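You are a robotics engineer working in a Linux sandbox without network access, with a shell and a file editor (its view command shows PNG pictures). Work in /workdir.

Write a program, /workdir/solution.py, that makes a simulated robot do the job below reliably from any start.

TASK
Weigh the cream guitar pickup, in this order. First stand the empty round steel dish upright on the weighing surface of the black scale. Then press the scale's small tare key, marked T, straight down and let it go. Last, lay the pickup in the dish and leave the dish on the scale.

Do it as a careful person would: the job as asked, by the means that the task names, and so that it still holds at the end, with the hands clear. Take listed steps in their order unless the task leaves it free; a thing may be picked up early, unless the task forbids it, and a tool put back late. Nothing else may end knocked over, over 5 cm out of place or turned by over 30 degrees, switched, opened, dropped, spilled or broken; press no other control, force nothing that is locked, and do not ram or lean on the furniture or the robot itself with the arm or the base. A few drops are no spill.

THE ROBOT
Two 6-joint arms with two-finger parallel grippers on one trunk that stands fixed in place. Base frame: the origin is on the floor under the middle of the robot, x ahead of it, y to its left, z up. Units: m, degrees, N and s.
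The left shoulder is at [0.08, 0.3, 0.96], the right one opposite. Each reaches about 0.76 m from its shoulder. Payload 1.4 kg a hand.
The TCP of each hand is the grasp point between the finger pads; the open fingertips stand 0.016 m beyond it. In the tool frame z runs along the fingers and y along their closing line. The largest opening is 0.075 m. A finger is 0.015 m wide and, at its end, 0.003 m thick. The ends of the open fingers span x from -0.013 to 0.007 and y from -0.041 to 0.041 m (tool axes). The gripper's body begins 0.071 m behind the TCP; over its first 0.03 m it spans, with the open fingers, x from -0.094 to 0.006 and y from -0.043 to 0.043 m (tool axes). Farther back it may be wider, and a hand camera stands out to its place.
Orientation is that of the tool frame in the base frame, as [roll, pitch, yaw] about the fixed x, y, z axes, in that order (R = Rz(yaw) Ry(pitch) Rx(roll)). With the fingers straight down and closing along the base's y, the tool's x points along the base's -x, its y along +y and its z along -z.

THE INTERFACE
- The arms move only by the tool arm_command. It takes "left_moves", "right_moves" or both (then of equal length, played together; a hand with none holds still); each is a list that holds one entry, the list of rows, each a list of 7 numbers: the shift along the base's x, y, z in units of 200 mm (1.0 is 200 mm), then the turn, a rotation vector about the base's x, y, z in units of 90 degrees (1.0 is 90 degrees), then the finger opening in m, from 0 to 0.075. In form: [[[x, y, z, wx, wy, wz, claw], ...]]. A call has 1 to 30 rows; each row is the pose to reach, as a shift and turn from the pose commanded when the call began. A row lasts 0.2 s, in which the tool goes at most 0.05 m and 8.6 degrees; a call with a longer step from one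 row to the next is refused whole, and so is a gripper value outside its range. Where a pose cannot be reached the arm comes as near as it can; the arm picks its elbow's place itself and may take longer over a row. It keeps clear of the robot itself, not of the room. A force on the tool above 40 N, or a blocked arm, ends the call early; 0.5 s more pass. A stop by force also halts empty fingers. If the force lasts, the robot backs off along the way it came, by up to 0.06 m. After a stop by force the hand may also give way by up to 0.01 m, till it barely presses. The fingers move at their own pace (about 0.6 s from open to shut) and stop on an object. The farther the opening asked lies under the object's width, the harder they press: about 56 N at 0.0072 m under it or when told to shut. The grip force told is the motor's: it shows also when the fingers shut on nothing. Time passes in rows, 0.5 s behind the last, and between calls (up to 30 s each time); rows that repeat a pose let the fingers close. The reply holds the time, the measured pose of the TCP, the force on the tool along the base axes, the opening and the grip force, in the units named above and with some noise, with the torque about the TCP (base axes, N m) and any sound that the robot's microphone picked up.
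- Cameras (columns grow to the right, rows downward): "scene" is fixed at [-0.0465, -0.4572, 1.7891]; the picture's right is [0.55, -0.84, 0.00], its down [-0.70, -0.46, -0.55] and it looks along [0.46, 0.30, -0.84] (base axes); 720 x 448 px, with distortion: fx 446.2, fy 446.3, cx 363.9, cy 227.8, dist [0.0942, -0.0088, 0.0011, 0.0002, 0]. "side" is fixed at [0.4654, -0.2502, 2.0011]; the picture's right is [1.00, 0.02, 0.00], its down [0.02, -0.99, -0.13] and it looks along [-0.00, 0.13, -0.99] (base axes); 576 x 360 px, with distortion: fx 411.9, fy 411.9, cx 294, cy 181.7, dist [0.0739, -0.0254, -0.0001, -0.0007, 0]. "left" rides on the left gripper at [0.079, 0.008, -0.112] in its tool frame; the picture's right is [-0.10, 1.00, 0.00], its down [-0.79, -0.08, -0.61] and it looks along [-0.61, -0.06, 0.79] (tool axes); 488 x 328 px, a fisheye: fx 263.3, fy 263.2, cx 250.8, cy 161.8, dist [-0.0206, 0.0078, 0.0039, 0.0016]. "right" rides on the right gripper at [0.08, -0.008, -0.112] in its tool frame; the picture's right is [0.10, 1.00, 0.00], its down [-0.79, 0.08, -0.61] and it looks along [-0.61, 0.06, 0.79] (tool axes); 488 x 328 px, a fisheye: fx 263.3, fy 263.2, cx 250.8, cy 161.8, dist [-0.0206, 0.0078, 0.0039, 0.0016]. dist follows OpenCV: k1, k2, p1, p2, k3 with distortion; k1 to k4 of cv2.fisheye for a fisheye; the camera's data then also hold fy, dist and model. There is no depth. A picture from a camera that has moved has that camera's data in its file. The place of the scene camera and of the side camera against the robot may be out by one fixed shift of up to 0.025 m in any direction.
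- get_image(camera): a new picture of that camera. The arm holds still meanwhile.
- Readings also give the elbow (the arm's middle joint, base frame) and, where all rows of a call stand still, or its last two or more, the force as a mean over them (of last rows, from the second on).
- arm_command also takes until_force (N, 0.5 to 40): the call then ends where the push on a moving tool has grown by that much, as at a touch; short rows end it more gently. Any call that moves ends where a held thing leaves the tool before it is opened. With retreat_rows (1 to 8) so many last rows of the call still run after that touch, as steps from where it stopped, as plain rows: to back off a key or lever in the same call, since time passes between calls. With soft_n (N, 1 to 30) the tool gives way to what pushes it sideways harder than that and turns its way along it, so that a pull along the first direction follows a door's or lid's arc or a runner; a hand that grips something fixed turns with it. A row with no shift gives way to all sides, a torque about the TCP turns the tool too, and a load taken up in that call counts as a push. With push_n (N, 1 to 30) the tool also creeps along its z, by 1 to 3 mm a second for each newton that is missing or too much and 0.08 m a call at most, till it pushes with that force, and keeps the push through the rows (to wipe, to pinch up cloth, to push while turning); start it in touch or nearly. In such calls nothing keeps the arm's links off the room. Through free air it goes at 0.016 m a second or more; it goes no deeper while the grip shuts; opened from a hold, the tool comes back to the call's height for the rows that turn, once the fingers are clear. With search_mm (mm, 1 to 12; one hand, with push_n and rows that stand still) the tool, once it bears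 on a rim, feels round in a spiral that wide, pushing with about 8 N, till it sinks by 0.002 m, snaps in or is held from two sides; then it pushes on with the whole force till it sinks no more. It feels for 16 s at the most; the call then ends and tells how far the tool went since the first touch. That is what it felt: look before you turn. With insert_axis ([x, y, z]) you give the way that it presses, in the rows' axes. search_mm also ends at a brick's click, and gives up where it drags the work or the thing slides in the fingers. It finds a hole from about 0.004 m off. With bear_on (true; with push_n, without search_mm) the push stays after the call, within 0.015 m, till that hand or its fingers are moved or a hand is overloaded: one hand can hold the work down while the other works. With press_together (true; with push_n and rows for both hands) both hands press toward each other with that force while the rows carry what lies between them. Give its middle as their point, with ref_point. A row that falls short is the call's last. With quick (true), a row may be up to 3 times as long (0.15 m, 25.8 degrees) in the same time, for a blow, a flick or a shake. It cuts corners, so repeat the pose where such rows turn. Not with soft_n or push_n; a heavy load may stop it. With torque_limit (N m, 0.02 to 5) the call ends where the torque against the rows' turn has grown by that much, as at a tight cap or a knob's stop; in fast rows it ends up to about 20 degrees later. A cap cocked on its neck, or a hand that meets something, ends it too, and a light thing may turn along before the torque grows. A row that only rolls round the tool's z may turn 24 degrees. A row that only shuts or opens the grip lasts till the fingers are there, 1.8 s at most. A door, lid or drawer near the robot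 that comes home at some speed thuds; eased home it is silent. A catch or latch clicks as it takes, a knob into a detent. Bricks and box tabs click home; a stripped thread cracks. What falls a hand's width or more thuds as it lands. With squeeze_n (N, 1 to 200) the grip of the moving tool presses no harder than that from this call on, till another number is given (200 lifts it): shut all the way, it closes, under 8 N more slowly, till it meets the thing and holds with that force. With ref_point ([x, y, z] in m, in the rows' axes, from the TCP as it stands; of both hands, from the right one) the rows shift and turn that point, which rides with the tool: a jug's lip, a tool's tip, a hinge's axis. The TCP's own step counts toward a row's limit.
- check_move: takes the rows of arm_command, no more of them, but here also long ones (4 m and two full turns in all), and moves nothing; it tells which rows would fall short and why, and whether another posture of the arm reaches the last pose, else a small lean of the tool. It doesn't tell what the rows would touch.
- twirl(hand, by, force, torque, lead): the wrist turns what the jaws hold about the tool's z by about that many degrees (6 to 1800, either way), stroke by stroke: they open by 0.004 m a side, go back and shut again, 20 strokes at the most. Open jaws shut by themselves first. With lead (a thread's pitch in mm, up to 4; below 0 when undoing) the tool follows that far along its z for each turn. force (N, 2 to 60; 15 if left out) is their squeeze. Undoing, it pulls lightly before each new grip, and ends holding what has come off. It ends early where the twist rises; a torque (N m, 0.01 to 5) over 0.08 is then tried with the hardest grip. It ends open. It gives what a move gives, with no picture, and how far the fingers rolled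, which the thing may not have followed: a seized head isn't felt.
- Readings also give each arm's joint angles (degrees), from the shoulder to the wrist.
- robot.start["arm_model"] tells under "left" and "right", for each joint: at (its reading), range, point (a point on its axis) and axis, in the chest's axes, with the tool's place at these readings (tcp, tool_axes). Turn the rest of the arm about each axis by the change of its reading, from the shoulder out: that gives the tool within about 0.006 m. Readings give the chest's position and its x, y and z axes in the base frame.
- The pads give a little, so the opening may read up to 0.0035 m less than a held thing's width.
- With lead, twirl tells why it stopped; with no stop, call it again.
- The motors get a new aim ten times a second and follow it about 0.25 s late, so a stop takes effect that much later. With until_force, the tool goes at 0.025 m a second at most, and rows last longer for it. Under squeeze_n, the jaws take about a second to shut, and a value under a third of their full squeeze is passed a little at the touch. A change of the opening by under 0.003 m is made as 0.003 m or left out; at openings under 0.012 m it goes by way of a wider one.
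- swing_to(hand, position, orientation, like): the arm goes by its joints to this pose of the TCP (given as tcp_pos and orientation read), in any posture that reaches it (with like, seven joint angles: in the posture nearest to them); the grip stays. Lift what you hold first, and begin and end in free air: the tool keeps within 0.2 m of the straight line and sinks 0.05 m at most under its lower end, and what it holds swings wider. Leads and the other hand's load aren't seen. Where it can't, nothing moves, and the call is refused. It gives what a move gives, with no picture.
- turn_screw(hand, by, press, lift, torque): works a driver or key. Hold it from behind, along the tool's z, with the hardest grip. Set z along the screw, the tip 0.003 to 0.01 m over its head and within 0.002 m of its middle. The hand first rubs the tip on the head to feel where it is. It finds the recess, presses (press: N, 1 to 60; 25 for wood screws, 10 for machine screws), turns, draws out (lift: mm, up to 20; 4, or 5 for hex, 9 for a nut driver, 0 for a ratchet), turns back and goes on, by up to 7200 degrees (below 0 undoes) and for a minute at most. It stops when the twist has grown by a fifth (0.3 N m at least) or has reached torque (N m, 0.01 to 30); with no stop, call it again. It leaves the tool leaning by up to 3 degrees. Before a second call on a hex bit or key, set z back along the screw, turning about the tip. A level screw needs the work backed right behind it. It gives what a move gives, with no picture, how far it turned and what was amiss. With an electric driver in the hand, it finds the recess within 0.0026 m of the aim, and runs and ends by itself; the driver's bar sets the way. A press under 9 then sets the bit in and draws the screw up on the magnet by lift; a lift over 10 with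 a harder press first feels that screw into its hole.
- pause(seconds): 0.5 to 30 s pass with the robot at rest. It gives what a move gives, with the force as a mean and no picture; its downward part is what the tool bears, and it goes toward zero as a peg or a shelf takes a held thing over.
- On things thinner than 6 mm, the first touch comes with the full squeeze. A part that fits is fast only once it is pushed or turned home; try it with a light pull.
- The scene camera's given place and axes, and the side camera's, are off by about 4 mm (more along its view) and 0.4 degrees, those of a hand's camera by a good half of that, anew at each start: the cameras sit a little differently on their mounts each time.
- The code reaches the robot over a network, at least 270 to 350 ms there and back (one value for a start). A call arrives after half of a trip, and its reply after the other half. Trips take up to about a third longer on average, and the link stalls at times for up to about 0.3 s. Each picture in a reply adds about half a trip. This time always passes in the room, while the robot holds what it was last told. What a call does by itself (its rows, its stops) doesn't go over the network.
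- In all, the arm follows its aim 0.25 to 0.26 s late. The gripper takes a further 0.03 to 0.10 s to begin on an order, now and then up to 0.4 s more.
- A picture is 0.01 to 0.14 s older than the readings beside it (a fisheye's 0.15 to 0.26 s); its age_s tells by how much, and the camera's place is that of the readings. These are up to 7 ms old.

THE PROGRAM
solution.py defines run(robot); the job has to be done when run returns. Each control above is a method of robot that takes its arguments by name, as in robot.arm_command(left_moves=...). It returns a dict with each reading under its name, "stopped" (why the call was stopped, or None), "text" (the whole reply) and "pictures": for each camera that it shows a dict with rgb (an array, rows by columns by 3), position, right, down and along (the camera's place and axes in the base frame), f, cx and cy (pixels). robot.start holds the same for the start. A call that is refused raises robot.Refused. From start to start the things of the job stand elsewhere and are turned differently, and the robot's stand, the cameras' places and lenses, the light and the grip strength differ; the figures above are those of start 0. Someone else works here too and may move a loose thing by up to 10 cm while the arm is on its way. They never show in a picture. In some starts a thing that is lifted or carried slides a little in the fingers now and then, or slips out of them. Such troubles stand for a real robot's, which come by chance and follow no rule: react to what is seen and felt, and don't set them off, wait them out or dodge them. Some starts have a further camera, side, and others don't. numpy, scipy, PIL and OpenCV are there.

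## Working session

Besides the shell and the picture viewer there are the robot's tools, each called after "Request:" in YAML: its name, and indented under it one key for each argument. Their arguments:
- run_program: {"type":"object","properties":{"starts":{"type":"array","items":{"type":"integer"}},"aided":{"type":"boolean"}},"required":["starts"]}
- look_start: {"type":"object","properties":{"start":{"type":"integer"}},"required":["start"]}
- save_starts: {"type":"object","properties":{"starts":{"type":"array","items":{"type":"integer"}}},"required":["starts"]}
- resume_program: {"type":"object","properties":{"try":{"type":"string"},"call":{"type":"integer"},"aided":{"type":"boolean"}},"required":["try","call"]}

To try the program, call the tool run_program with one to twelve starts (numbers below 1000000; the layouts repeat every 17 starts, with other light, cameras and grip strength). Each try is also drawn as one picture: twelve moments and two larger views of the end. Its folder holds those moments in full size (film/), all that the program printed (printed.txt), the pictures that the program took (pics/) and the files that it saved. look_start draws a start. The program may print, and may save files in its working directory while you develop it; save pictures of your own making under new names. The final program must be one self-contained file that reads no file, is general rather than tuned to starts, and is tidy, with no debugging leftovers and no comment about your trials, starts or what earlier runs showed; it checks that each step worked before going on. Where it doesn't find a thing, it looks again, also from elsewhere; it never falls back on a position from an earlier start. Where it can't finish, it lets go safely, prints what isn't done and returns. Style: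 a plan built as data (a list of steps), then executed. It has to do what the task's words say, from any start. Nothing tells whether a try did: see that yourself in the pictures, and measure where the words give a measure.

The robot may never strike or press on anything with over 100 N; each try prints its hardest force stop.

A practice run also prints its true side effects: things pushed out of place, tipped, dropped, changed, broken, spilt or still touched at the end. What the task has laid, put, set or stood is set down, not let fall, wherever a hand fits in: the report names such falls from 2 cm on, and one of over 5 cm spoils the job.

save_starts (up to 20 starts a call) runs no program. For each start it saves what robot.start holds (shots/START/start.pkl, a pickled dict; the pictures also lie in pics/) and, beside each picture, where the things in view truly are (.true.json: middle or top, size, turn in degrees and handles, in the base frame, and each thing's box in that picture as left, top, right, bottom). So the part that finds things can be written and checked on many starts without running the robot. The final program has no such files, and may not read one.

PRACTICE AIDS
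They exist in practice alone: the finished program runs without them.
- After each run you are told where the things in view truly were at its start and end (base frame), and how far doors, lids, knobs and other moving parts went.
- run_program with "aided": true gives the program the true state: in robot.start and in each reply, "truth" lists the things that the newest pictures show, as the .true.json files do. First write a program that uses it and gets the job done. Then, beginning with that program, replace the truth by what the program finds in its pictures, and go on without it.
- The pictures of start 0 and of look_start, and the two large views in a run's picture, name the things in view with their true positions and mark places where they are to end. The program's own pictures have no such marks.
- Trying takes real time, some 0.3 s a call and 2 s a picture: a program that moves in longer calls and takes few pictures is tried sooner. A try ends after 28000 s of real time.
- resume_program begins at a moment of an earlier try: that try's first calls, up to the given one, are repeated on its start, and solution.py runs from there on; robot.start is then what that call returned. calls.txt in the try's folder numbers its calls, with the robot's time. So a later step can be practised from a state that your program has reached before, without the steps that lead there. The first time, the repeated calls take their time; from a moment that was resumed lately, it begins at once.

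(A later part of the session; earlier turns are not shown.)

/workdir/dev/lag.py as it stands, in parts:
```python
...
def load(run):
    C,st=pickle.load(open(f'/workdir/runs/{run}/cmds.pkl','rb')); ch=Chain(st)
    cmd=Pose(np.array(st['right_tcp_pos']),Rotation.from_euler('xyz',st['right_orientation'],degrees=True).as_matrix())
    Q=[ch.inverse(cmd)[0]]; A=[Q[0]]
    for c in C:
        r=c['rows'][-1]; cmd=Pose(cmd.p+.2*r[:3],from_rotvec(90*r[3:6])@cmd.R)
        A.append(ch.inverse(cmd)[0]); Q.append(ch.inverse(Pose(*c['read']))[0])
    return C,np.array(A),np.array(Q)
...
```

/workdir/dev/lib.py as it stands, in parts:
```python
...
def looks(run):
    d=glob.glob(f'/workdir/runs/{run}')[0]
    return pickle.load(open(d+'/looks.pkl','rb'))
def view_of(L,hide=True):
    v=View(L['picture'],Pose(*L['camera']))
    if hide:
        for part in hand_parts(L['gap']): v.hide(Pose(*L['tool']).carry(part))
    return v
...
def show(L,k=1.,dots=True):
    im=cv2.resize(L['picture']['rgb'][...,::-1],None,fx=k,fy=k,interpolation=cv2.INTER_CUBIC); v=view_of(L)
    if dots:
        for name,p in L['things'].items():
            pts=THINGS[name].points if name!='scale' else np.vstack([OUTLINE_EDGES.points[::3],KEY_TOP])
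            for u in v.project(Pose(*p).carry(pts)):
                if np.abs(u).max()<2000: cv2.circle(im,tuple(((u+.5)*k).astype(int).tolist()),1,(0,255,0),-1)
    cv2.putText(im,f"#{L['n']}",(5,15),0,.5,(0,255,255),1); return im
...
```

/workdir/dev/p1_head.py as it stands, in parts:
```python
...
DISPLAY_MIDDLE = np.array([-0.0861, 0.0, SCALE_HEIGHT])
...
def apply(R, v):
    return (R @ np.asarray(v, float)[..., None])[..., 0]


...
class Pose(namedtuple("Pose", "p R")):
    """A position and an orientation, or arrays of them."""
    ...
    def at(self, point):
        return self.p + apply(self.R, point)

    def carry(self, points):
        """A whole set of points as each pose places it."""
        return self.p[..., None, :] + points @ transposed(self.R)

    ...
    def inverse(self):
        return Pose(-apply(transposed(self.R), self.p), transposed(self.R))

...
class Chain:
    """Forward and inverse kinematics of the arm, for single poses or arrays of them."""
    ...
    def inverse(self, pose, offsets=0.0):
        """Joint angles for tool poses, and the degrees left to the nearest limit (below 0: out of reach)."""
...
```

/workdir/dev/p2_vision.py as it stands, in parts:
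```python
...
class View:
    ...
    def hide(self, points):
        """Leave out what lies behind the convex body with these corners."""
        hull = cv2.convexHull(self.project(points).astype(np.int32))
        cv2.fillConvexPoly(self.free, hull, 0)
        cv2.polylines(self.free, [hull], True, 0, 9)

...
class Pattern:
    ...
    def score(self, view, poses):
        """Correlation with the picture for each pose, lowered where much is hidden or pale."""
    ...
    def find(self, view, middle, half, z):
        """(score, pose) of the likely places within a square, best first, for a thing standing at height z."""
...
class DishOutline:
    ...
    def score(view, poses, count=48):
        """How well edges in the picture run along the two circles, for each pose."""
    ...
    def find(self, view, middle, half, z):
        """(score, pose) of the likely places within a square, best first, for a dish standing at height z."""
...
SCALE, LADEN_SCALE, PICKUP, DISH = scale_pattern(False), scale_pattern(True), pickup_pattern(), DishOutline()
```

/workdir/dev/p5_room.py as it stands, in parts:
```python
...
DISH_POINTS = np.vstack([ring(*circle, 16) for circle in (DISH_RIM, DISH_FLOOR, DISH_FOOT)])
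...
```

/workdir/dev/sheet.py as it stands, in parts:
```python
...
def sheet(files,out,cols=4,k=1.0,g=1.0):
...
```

View /workdir/view/s.png

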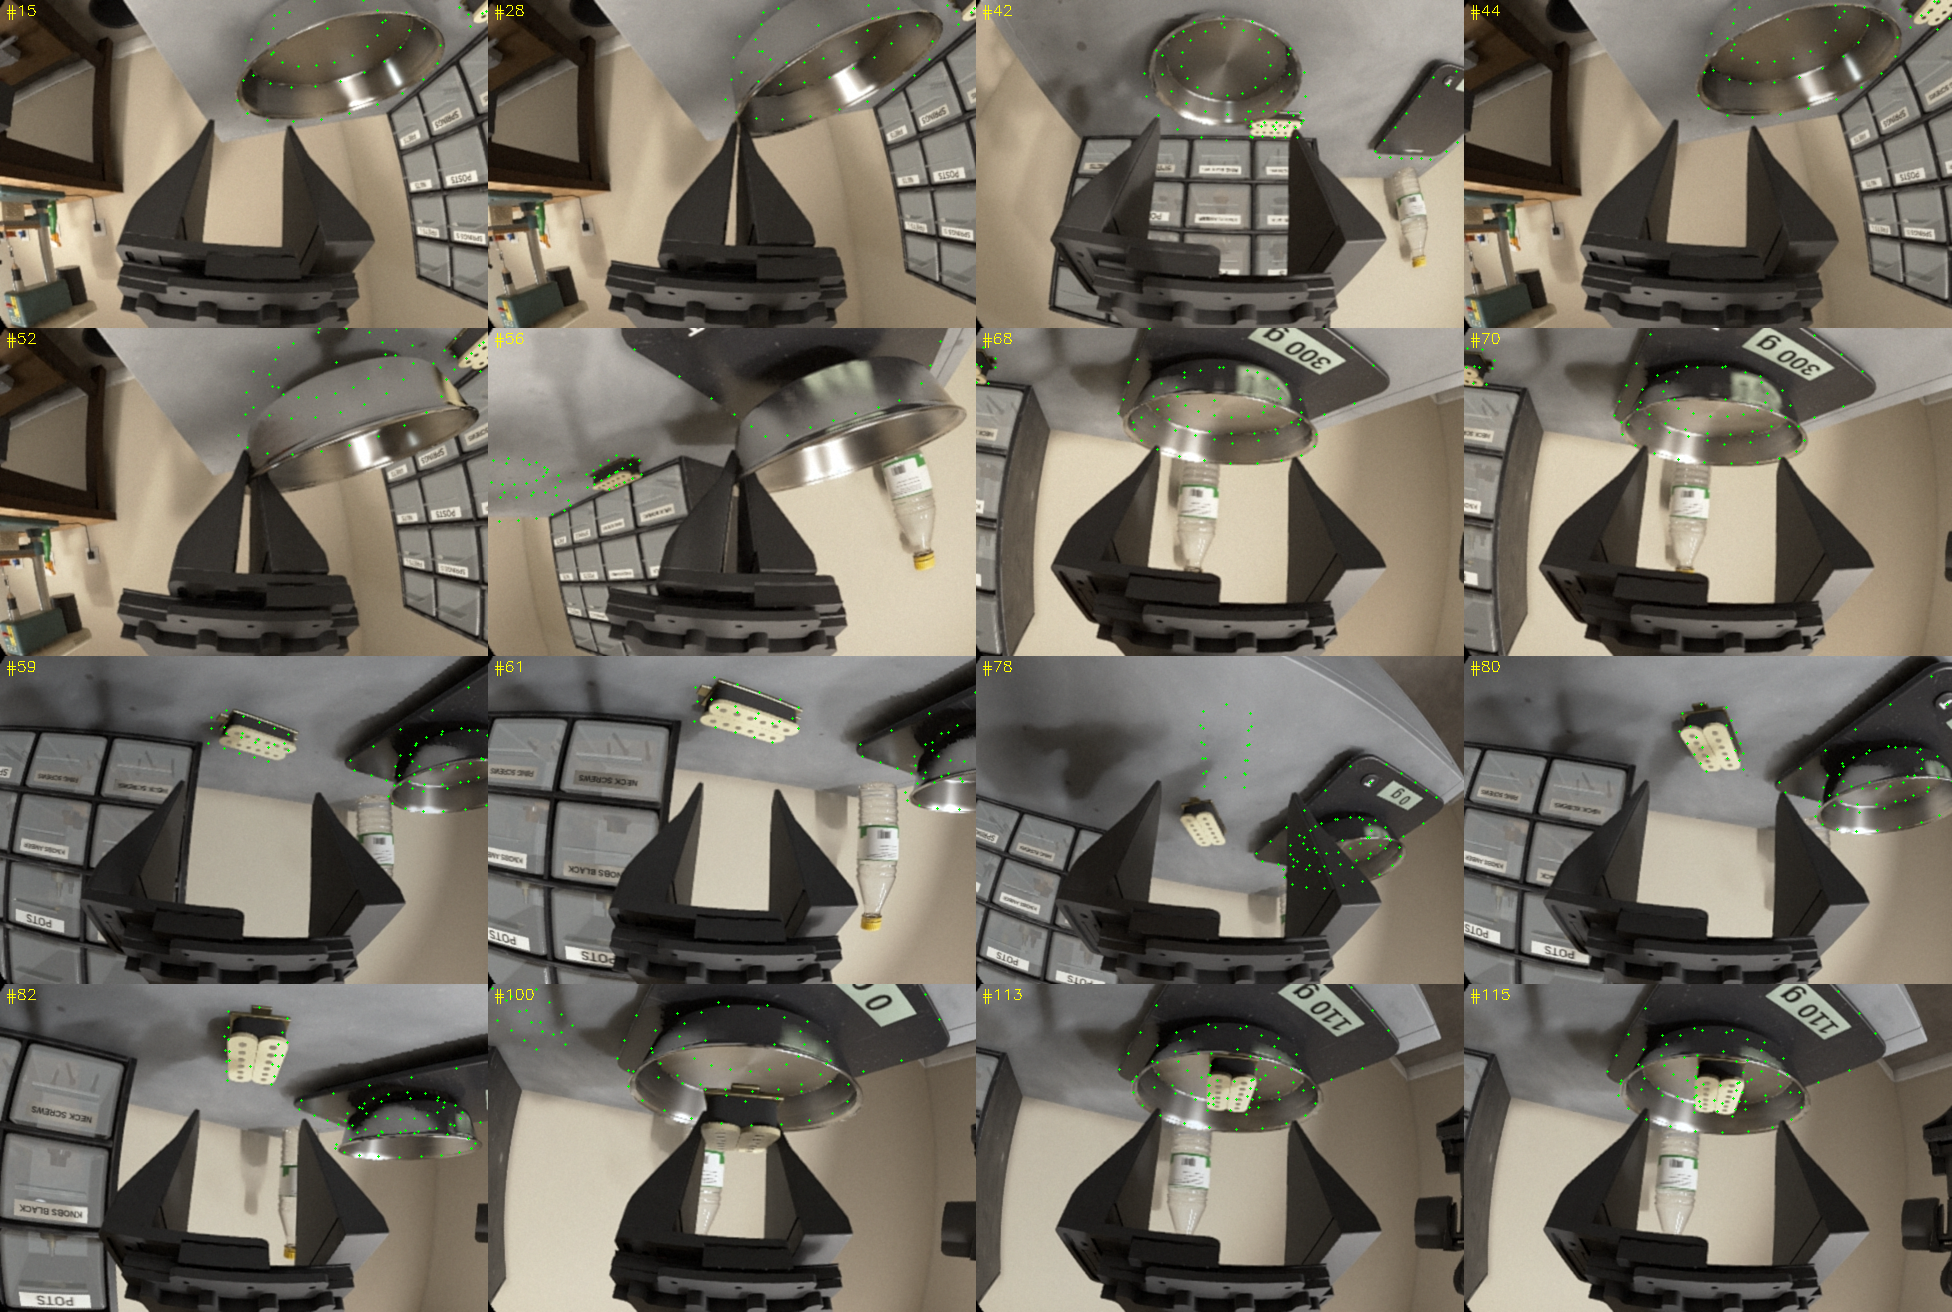

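```bash
cd /workdir/runs; sed -n '/== slide_pickup/,/GRASP/p' 011_start14/dbg.txt | cut -c1-150; sed -n '/LOOK #15/,/== let_go/p' 011_start16/dbg.txt | cut -c1-150 | head -40; grep -A2 "LOOK #88" 011_start16/dbg.txt; cd ../dev; python3 - <<'E'
from lib import *
a=looks('011_start16')
sheet([show(L,1.6) for L in a if L['n'] in (28,84,88,52)],'/workdir/view/s.png',2)
for L in a:
    if L['n'] in (15,28,42,52): print(L['n'],L['truth']['steel parts dish'])
E
```

```text
== slide_pickup
== approach
  #55 t127 n2 g[ 591.9 -233.7  989.3] e[-3.6 -0.2  0.9] a0.6 F[-7.3 -1.5 -3.2] gap 40.0/0   
LOOK #56 scale_seen False weight None q [-0.  -0.9  1.3  3.6 -1.4 -4.4] scale [572.7 -60.2 905.3] 0.2 slack [0. 0. 0.]
MEASURE #56 pickup score 0.83 [ 607.4 -230.   908.7] tilt 0.0 vs expected [-4.4  1.2  3.4] [ 0.   0.  -0.6] ERR [-4.1  0.1  3.4] yaw 0.3 true tilt 0
  #57 t130 n3 g[ 595.9 -231.3  964.7] e[ 0.1 -0.5  5.5] a0.4 F[ 1.9 -0.7  1.5] gap 40.0/0   
  #58 t131 n1 g[ 595.9 -231.3  964.7] e[-0.7 -0.1 -4.2] a0.3 F[ 2.3 -0.6  1.2] gap 40.0/0   
  #59 t133 n1 g[ 595.9 -231.3  964.7] e[ 0.1 -0.1  0.3] a0.1 F[-7.2 -1.2 -2.2] gap 40.0/0   
 settle 0.3 trim [ 0.1  0.2  0.  -0.1  0.2  0.3] q [ 7.4 41.4 55.8 44.9 91.9  5.2]
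  #60 t134 n2 g[ 600.2 -230.8  950.7] e[0.1 0.2 7.6] a0.7 F[0.1 0.  1. ] gap 40.0/0   
  #61 t136 n1 g[ 600.2 -230.8  950.7] e[ 0.1 -0.3 -2.4] a0.1 F[-3.5 -0.9  0.6] gap 40.0/0   
  #62 t137 n1 g[ 600.2 -230.8  950.7] e[-0.   0.1 -2.2] a0.1 F[-1.6 -0.7 -0.9] gap 40.0/0   
  #63 t139 n1 g[ 600.2 -230.8  950.7] e[-0.7 -0.7 -1.9] a0.4 F[-6.  -0.7 -2.4] gap 40.0/0   
  #64 t140 n1 g[ 600.2 -230.8  950.7] e[ 0.9 -0.   2.4] a0.2 F[-8.5 -1.7 -2.7] gap 40.0/0   
 settle 2.6 trim [ 0.1  0.7 -0.9  0.5  0.   0.2] q [ 7.4 42.6 56.3 43.  91.9  5.3]
  #65 t143 n6 g[ 602.6 -230.5  922.7] e[12.   2.4 17.2] a3.4 F[4.9 0.5 5.2] gap 40.0/0   
  #66 t150 n28 g[ 550.3 -237.4  920.6] e[23.1  0.8 19.9] a6.0 F[ 3.9 -0.2  4.3] gap 39.8/0   
  #67 t154 n16 g[ 520.2 -241.4  919.3] e[15.6 -1.8 20.8] a4.9 F[-3.8 -1.4  3.3] gap 39.8/0   
  #68 t156 n3 g[ 535.7 -243.3  940.1] e[ 0.4 -1.5  1.8] a0.4 F[1.5 0.  0.8] gap 40.0/0   
  #69 t158 n5 g[ 526.8 -229.3  990.1] e[-0.6 -1.7  2.6] a0.3 F[-5.2 -1.9 -3. ] gap 40.0/0   
  #70 t163 n15 g[ 499.7 -248.5 1007.4] e[-1.1  0.5  0.6] a0.5 F[-6.  -0.3 -2.6] gap 75.0/0   
LOOK #71 scale_seen True weight False q [-0.1 -1.1  1.5  3.6 -1.4 -4.3] scale [572.5 -61.5 905.8] 0.1 slack [-0.1  0.5  0.1]
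SPOT pickup [ 538.7 -245.5  905.8] 46.3 score 0.87 ERR [-0.1 -1.   0. ] yaw 0.2 true tilt 0
GRASP cost 1.0
LOOK #15 scale_seen False weight None q [-0.  -0.5  0.7  0.1 -1.4  1. ] scale [643.8 -11.9 901.6] 0.9 slack [0. 0. 0.]
MEASURE #15 dish score 0.55 [ 571.2 -356.   899.1] tilt 0.9 vs expected [ 3.9  1.4 -2.5] [-0.5 -0.7  0. ] ERR [-2.2 -0.7 -2.5] yaw -84.9 true tilt 0
  #16 t55 n3 g[ 501.  -339.1  955.3] e[ 0.9  2.9 -3.6] a0.5 F[3.7 2.9 0.9] gap 40.0/0   
  #17 t56 n1 g[ 501.  -339.1  955.3] e[ 0.1 -0.1 -2.6] a0.4 F[5.7 2.4 0.2] gap 40.0/0   
  #18 t58 n1 g[ 501.  -339.1  955.3] e[-0.1 -0.1 -2.4] a0.4 F[ 2.1  1.  -1.3] gap 40.0/0   
  #19 t59 n1 g[ 501.  -339.1  955.3] e[ 0.  -0.2  2.9] a0.5 F[ 3.8  1.2 -0.3] gap 40.0/0   
  #20 t61 n1 g[ 501.  -339.1  955.3] e[-0.3 -0.1  2.8] a0.4 F[3.3 1.7 0.4] gap 40.0/0   
 settle 2.8 trim [-0.2 -0.7  0.1  0.3  0.5  0.1] q [  6.2  31.4  73.9  71.1 135.9 106.1]
  #21 t62 n2 g[ 502.4 -347.9  933.3] e[-0.1 -0.1  4.4] a0.6 F[3.1 1.  1.7] gap 40.0/0   
  #22 t64 n1 g[ 502.4 -347.9  933.3] e[-0.2 -0.6  3.7] a0.5 F[-0.1 -0.3  0.8] gap 40.0/0   
  #23 t65 n1 g[ 502.4 -347.9  933.3] e[-0.4 -0.3  1.6] a0.2 F[-1.7 -0.6  1.7] gap 40.0/0   
 settle 1.6 trim [-0.1  0.5 -0.2  0.3  0.3  0. ] q [  5.   31.7  78.6  64.9 135.9 104.3]
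  #24 t67 n3 g[ 502.4 -347.9  933.3] e[0.1 0.1 4.3] a0.9 F[-3.2  0.5  2.7] gap 2.6/51   
  #25 t69 n5 g[ 499.5 -330.5  980.2] e[-5.3 -2.4 -7.3] a2.4 F[ 0.5 -0.3 -1.2] gap 1.9/51   
  #26 t71 n1 g[ 499.5 -330.5  980.2] e[-2.9 -1.8 -3.6] a1.3 F[-2.9 -1.6 -3.9] gap 1.9/51   
  #27 t72 n1 g[ 499.5 -330.5  980.2] e[-0.7 -0.6 -3.5] a0.8 F[ 1.5 -0.5 -1.4] gap 1.9/51   
 settle 3.6 trim [ 0.4 -0.7 -0.4 -1.6  0.6  0.1] q [  7.6  32.1  68.7  77.4 136.5 108. ]
== move_dish TROUBLE the dish is not where it was
== recover
  #29 t74 n1 g[ 498.7 -328.   984.9] e[ 1.7 -0.3 -3.5] a0.4 F[-2.5 -0.8 -3.1] gap 1.9/51   
== set_down
  #30 t76 n4 g[ 501.3 -343.4  946.9] e[1.7 6.2 9.1] a1.3 F[4.6 3.3 4.9] gap 1.9/51   
  #31 t78 n1 g[ 501.3 -343.4  946.9] e[1.8 5.4 8.5] a1.5 F[-0.9  4.   3.9] gap 1.9/52   
  #32 t79 n1 g[ 501.3 -343.4  946.9] e[1.7 3.9 8. ] a1.4 F[-0.1  6.   7.2] gap 1.9/51   
  #33 t80 n1 g[ 501.3 -343.4  946.9] e[1.7 3.5 7.6] a1.4 F[-1.9  6.6 10.2] gap 1.9/51   
  #34 t82 n1 g[ 501.3 -343.4  946.9] e[1.2 3.1 7. ] a1.3 F[-7.6  5.9  9.3] gap 1.9/51   
 settle 7.7 trim [-1.9  2.6  1.3 -2.2  0.5  0.8] q [  5.9  30.8  75.8  68.5 135.5 105.5]
  #35 t84 n5 g[ 502.1 -348.3  930.9] e[-0.   8.4 23.2] a1.8 F[-0.4  4.9  9.7] gap 1.9/51   
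  #36 t86 n3 g[ 502.1 -348.3  926.9] e[-0.1  8.1 26.9] a2.1 F[-0.3  3.7 10.9] gap 1.9/51   
== let_go
15 {'name': 'steel parts dish', 'centre': [0.57, -0.362, 0.921], 'size': [0.15, 0.146, 0.042], 'yaw': -96.0, 'tilt': 0, 'foot_top_z': [0.9, 0.942]}
28 {'name': 'steel parts dish', 'centre': [0.57, -0.352, 0.929], 'size': [0.15, 0.146, 0.042], 'yaw': -98.0, 'tilt': 11, 'foot_top_z': [0.891, 0.966]}
42 {'name': 'steel parts dish', 'centre': [0.58, -0.351, 0.921], 'size': [0.15, 0.146, 0.042], 'yaw': -93.0, 'tilt': 0, 'foot_top_z': [0.9, 0.942]}
52 {'name': 'steel parts dish', 'centre': [0.576, -0.335, 0.955], 'size': [0.15, 0.146, 0.042], 'yaw': -93.0, 'tilt': 4, 'foot_top_z': [0.928, 0.981]}
```

View /workdir/view/s.png

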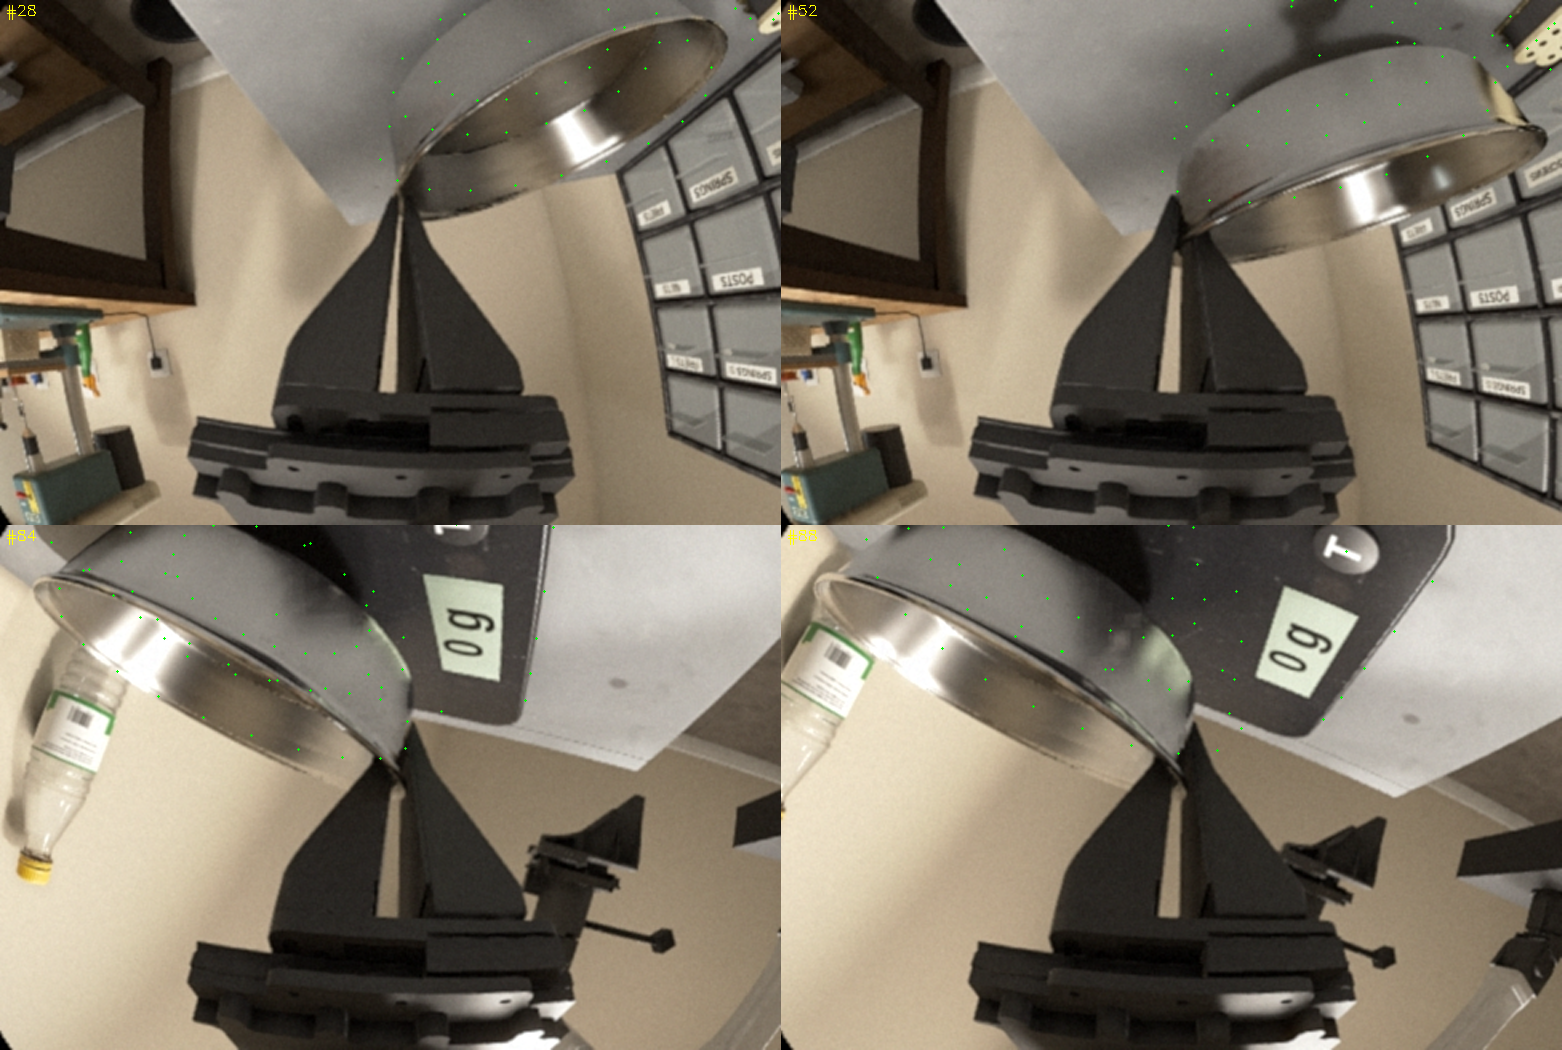

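```bash
cd /workdir/dev; cat > t_sight.py <<'E'
from lib import *
import types,kin
run=sys.argv[1]; Ls=looks(run)
_,start=pickle.load(open(glob.glob(f'/workdir/runs/{run}')[0]+'/cmds.pkl','rb'))
ims=[]
for L in Ls:
    if L['n'] not in map(int,sys.argv[2:]): continue
    v=view_of(L); sc=Pose(*L['things']['scale']); v.hide(Pose(*L['things']['dish']).carry(DISH_POINTS))
    for p in (SCALE,LADEN_SCALE):
        print(L['n'],float(p.score(v,sc)),[(round(float(s),2),((h.p-sc.p)*1e3).round(0),round(float(h.yaw))) for s,h in p.find(v,sc.at(DISPLAY_MIDDLE),.03,sc.p[2])])
    im=show(L,1.6); im[cv2.resize(v.free,im.shape[1::-1])<.5]//=2; ims.append(im)
sheet(ims,'/workdir/view/s.png',2)
E
python3 t_sight.py 011_start16 102 106 110 114
```

```text
102 0.7229631725081446 [(0.75, array([ 1., -6.,  0.]), -3)]
102 0.8496180241001323 [(0.83, array([-173.,    5.,    0.]), 178)]
106 0.6973184996720843 []
106 0.8016129851933917 [(0.58, array([-172.,   18.,    0.]), -180)]
110 0.7297961438804448 [(0.76, array([ 2., -5.,  0.]), -2)]
110 0.8500099707923274 [(0.82, array([-173.,    5.,    0.]), 178)]
114 0.7060100938474032 []
114 0.8135283658629028 [(0.58, array([-172.,   18.,    0.]), 180)]
```

View /workdir/view/s.png

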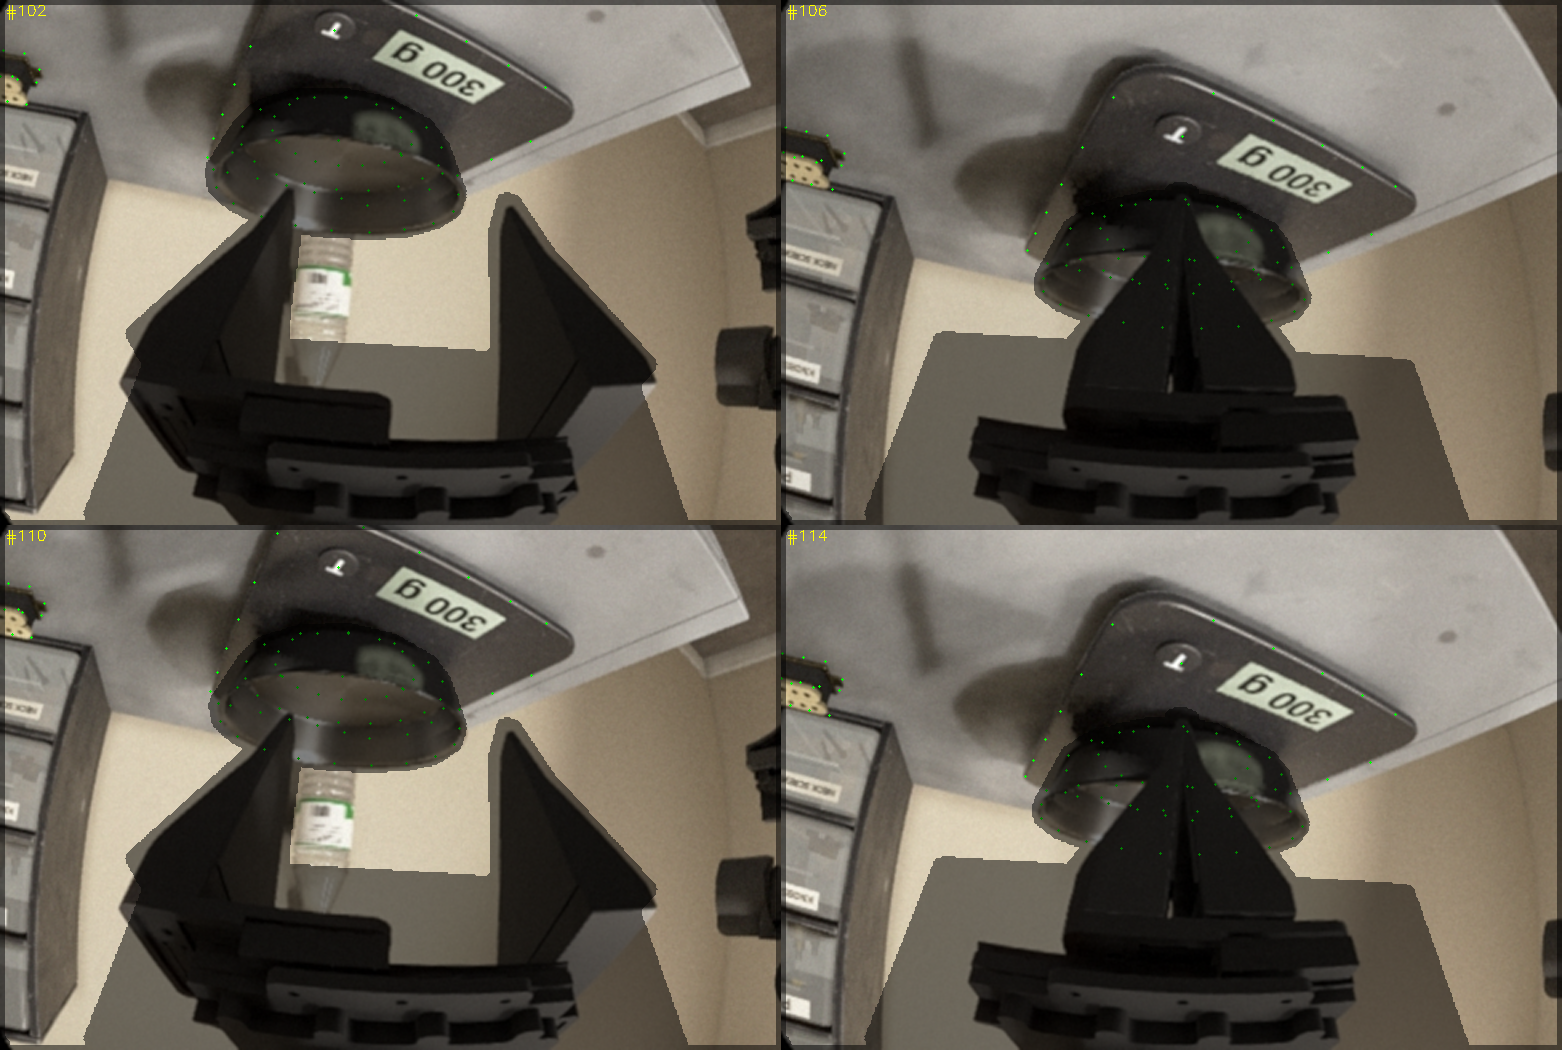

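```bash
cd /workdir/dev; cat > t_stiff.py <<'E'
from lib import *
for run in sys.argv[1:]:
    C,start=pickle.load(open(glob.glob(f'/workdir/runs/{run}')[0]+'/cmds.pkl','rb'))
    ch=Chain(start); E=[];T=[];D=[];G=[];prev=None
    for c in C:
        pose=Pose(*c['read']); q=ch.inverse(pose)[0]; aim=c['rows'][-1]
        links=ch.links(q)
        tau=[apply(l.R,a)@(np.cross(pose.p-l.at(o),c['F'])+c['T']) for l,o,a in zip(links,ch.points,ch.axes)]
        E.append(q-aim);T.append(tau);D.append(aim-(c['rows'][-2] if len(c['rows'])>1 else prev if prev is not None else aim)); prev=aim; G.append(c['gap'])
    E,T,D,G=map(np.array,(E,T,D,G))
    print(run,'deg/Nm',np.array([np.polyfit(T[:,i],E[:,i],1)[0] for i in range(6)]),'corr',np.array([np.corrcoef(T[:,i],E[:,i])[0,1] for i in range(6)]))
    free=(G>.038)|(G<.001)
    print('   lag +',np.array([np.median(E[free&(D[:,i]>.3),i]) for i in range(6)]),' lag -',np.array([np.median(E[free&(D[:,i]<-.3),i]) for i in range(6)]), 'sd',np.array([1.48*np.median(np.abs(E[free&(D[:,i]<-.3),i]-np.median(E[free&(D[:,i]<-.3),i]))) for i in range(6)]))
E
python3 t_stiff.py 011_start16 011_start6 011_start14 010_start12 010_start4
```

```text
011_start16 deg/Nm [0.41 0.42 0.27 0.05 0.95 1.54] corr [0.77 0.58 0.66 0.05 0.37 0.59]
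   lag + [-0.1  -0.51 -0.31 -0.36 -0.62 -0.37]  lag - [0.14 0.92 0.33 0.4  0.11 0.22] sd [0.1  0.5  0.39 0.38 0.12 0.07]
011_start6 deg/Nm [0.17 0.18 0.26 0.21 0.57 0.98] corr [0.45 0.27 0.45 0.25 0.23 0.48]
   lag + [-0.3  -0.65 -0.29 -0.24 -0.2  -0.25]  lag - [0.09 0.8  0.5  0.37 0.24 0.18] sd [0.14 0.52 0.44 0.36 0.08 0.17]
011_start14 deg/Nm [0.23 0.22 0.23 0.13 0.97 0.89] corr [0.47 0.35 0.64 0.15 0.32 0.5 ]
   lag + [-0.23 -0.69 -0.12 -0.39 -0.28 -0.26]  lag - [0.16 0.69 0.5  0.26 0.5  0.27] sd [0.07 0.18 0.52 0.38 0.03 0.08]
010_start12 deg/Nm [0.16 0.22 0.21 0.15 0.73 1.24] corr [0.4  0.32 0.54 0.17 0.24 0.37]
   lag + [-0.18 -0.63 -0.08 -0.45 -0.5  -0.27]  lag - [0.18 0.76 0.42 0.19 0.35 0.29] sd [0.05 0.33 0.51 0.24 0.01 0.02]
010_start4 deg/Nm [ 0.27  0.13  0.22  0.14 -0.34  1.42] corr [ 0.4   0.18  0.4   0.2  -0.16  0.52]
   lag + [-0.07 -0.49 -0.31 -0.08 -0.25 -0.29]  lag - [0.11 0.64 0.23 0.39 0.35 0.24] sd [0.16 0.38 0.57 0.39 0.12 0.07]
```

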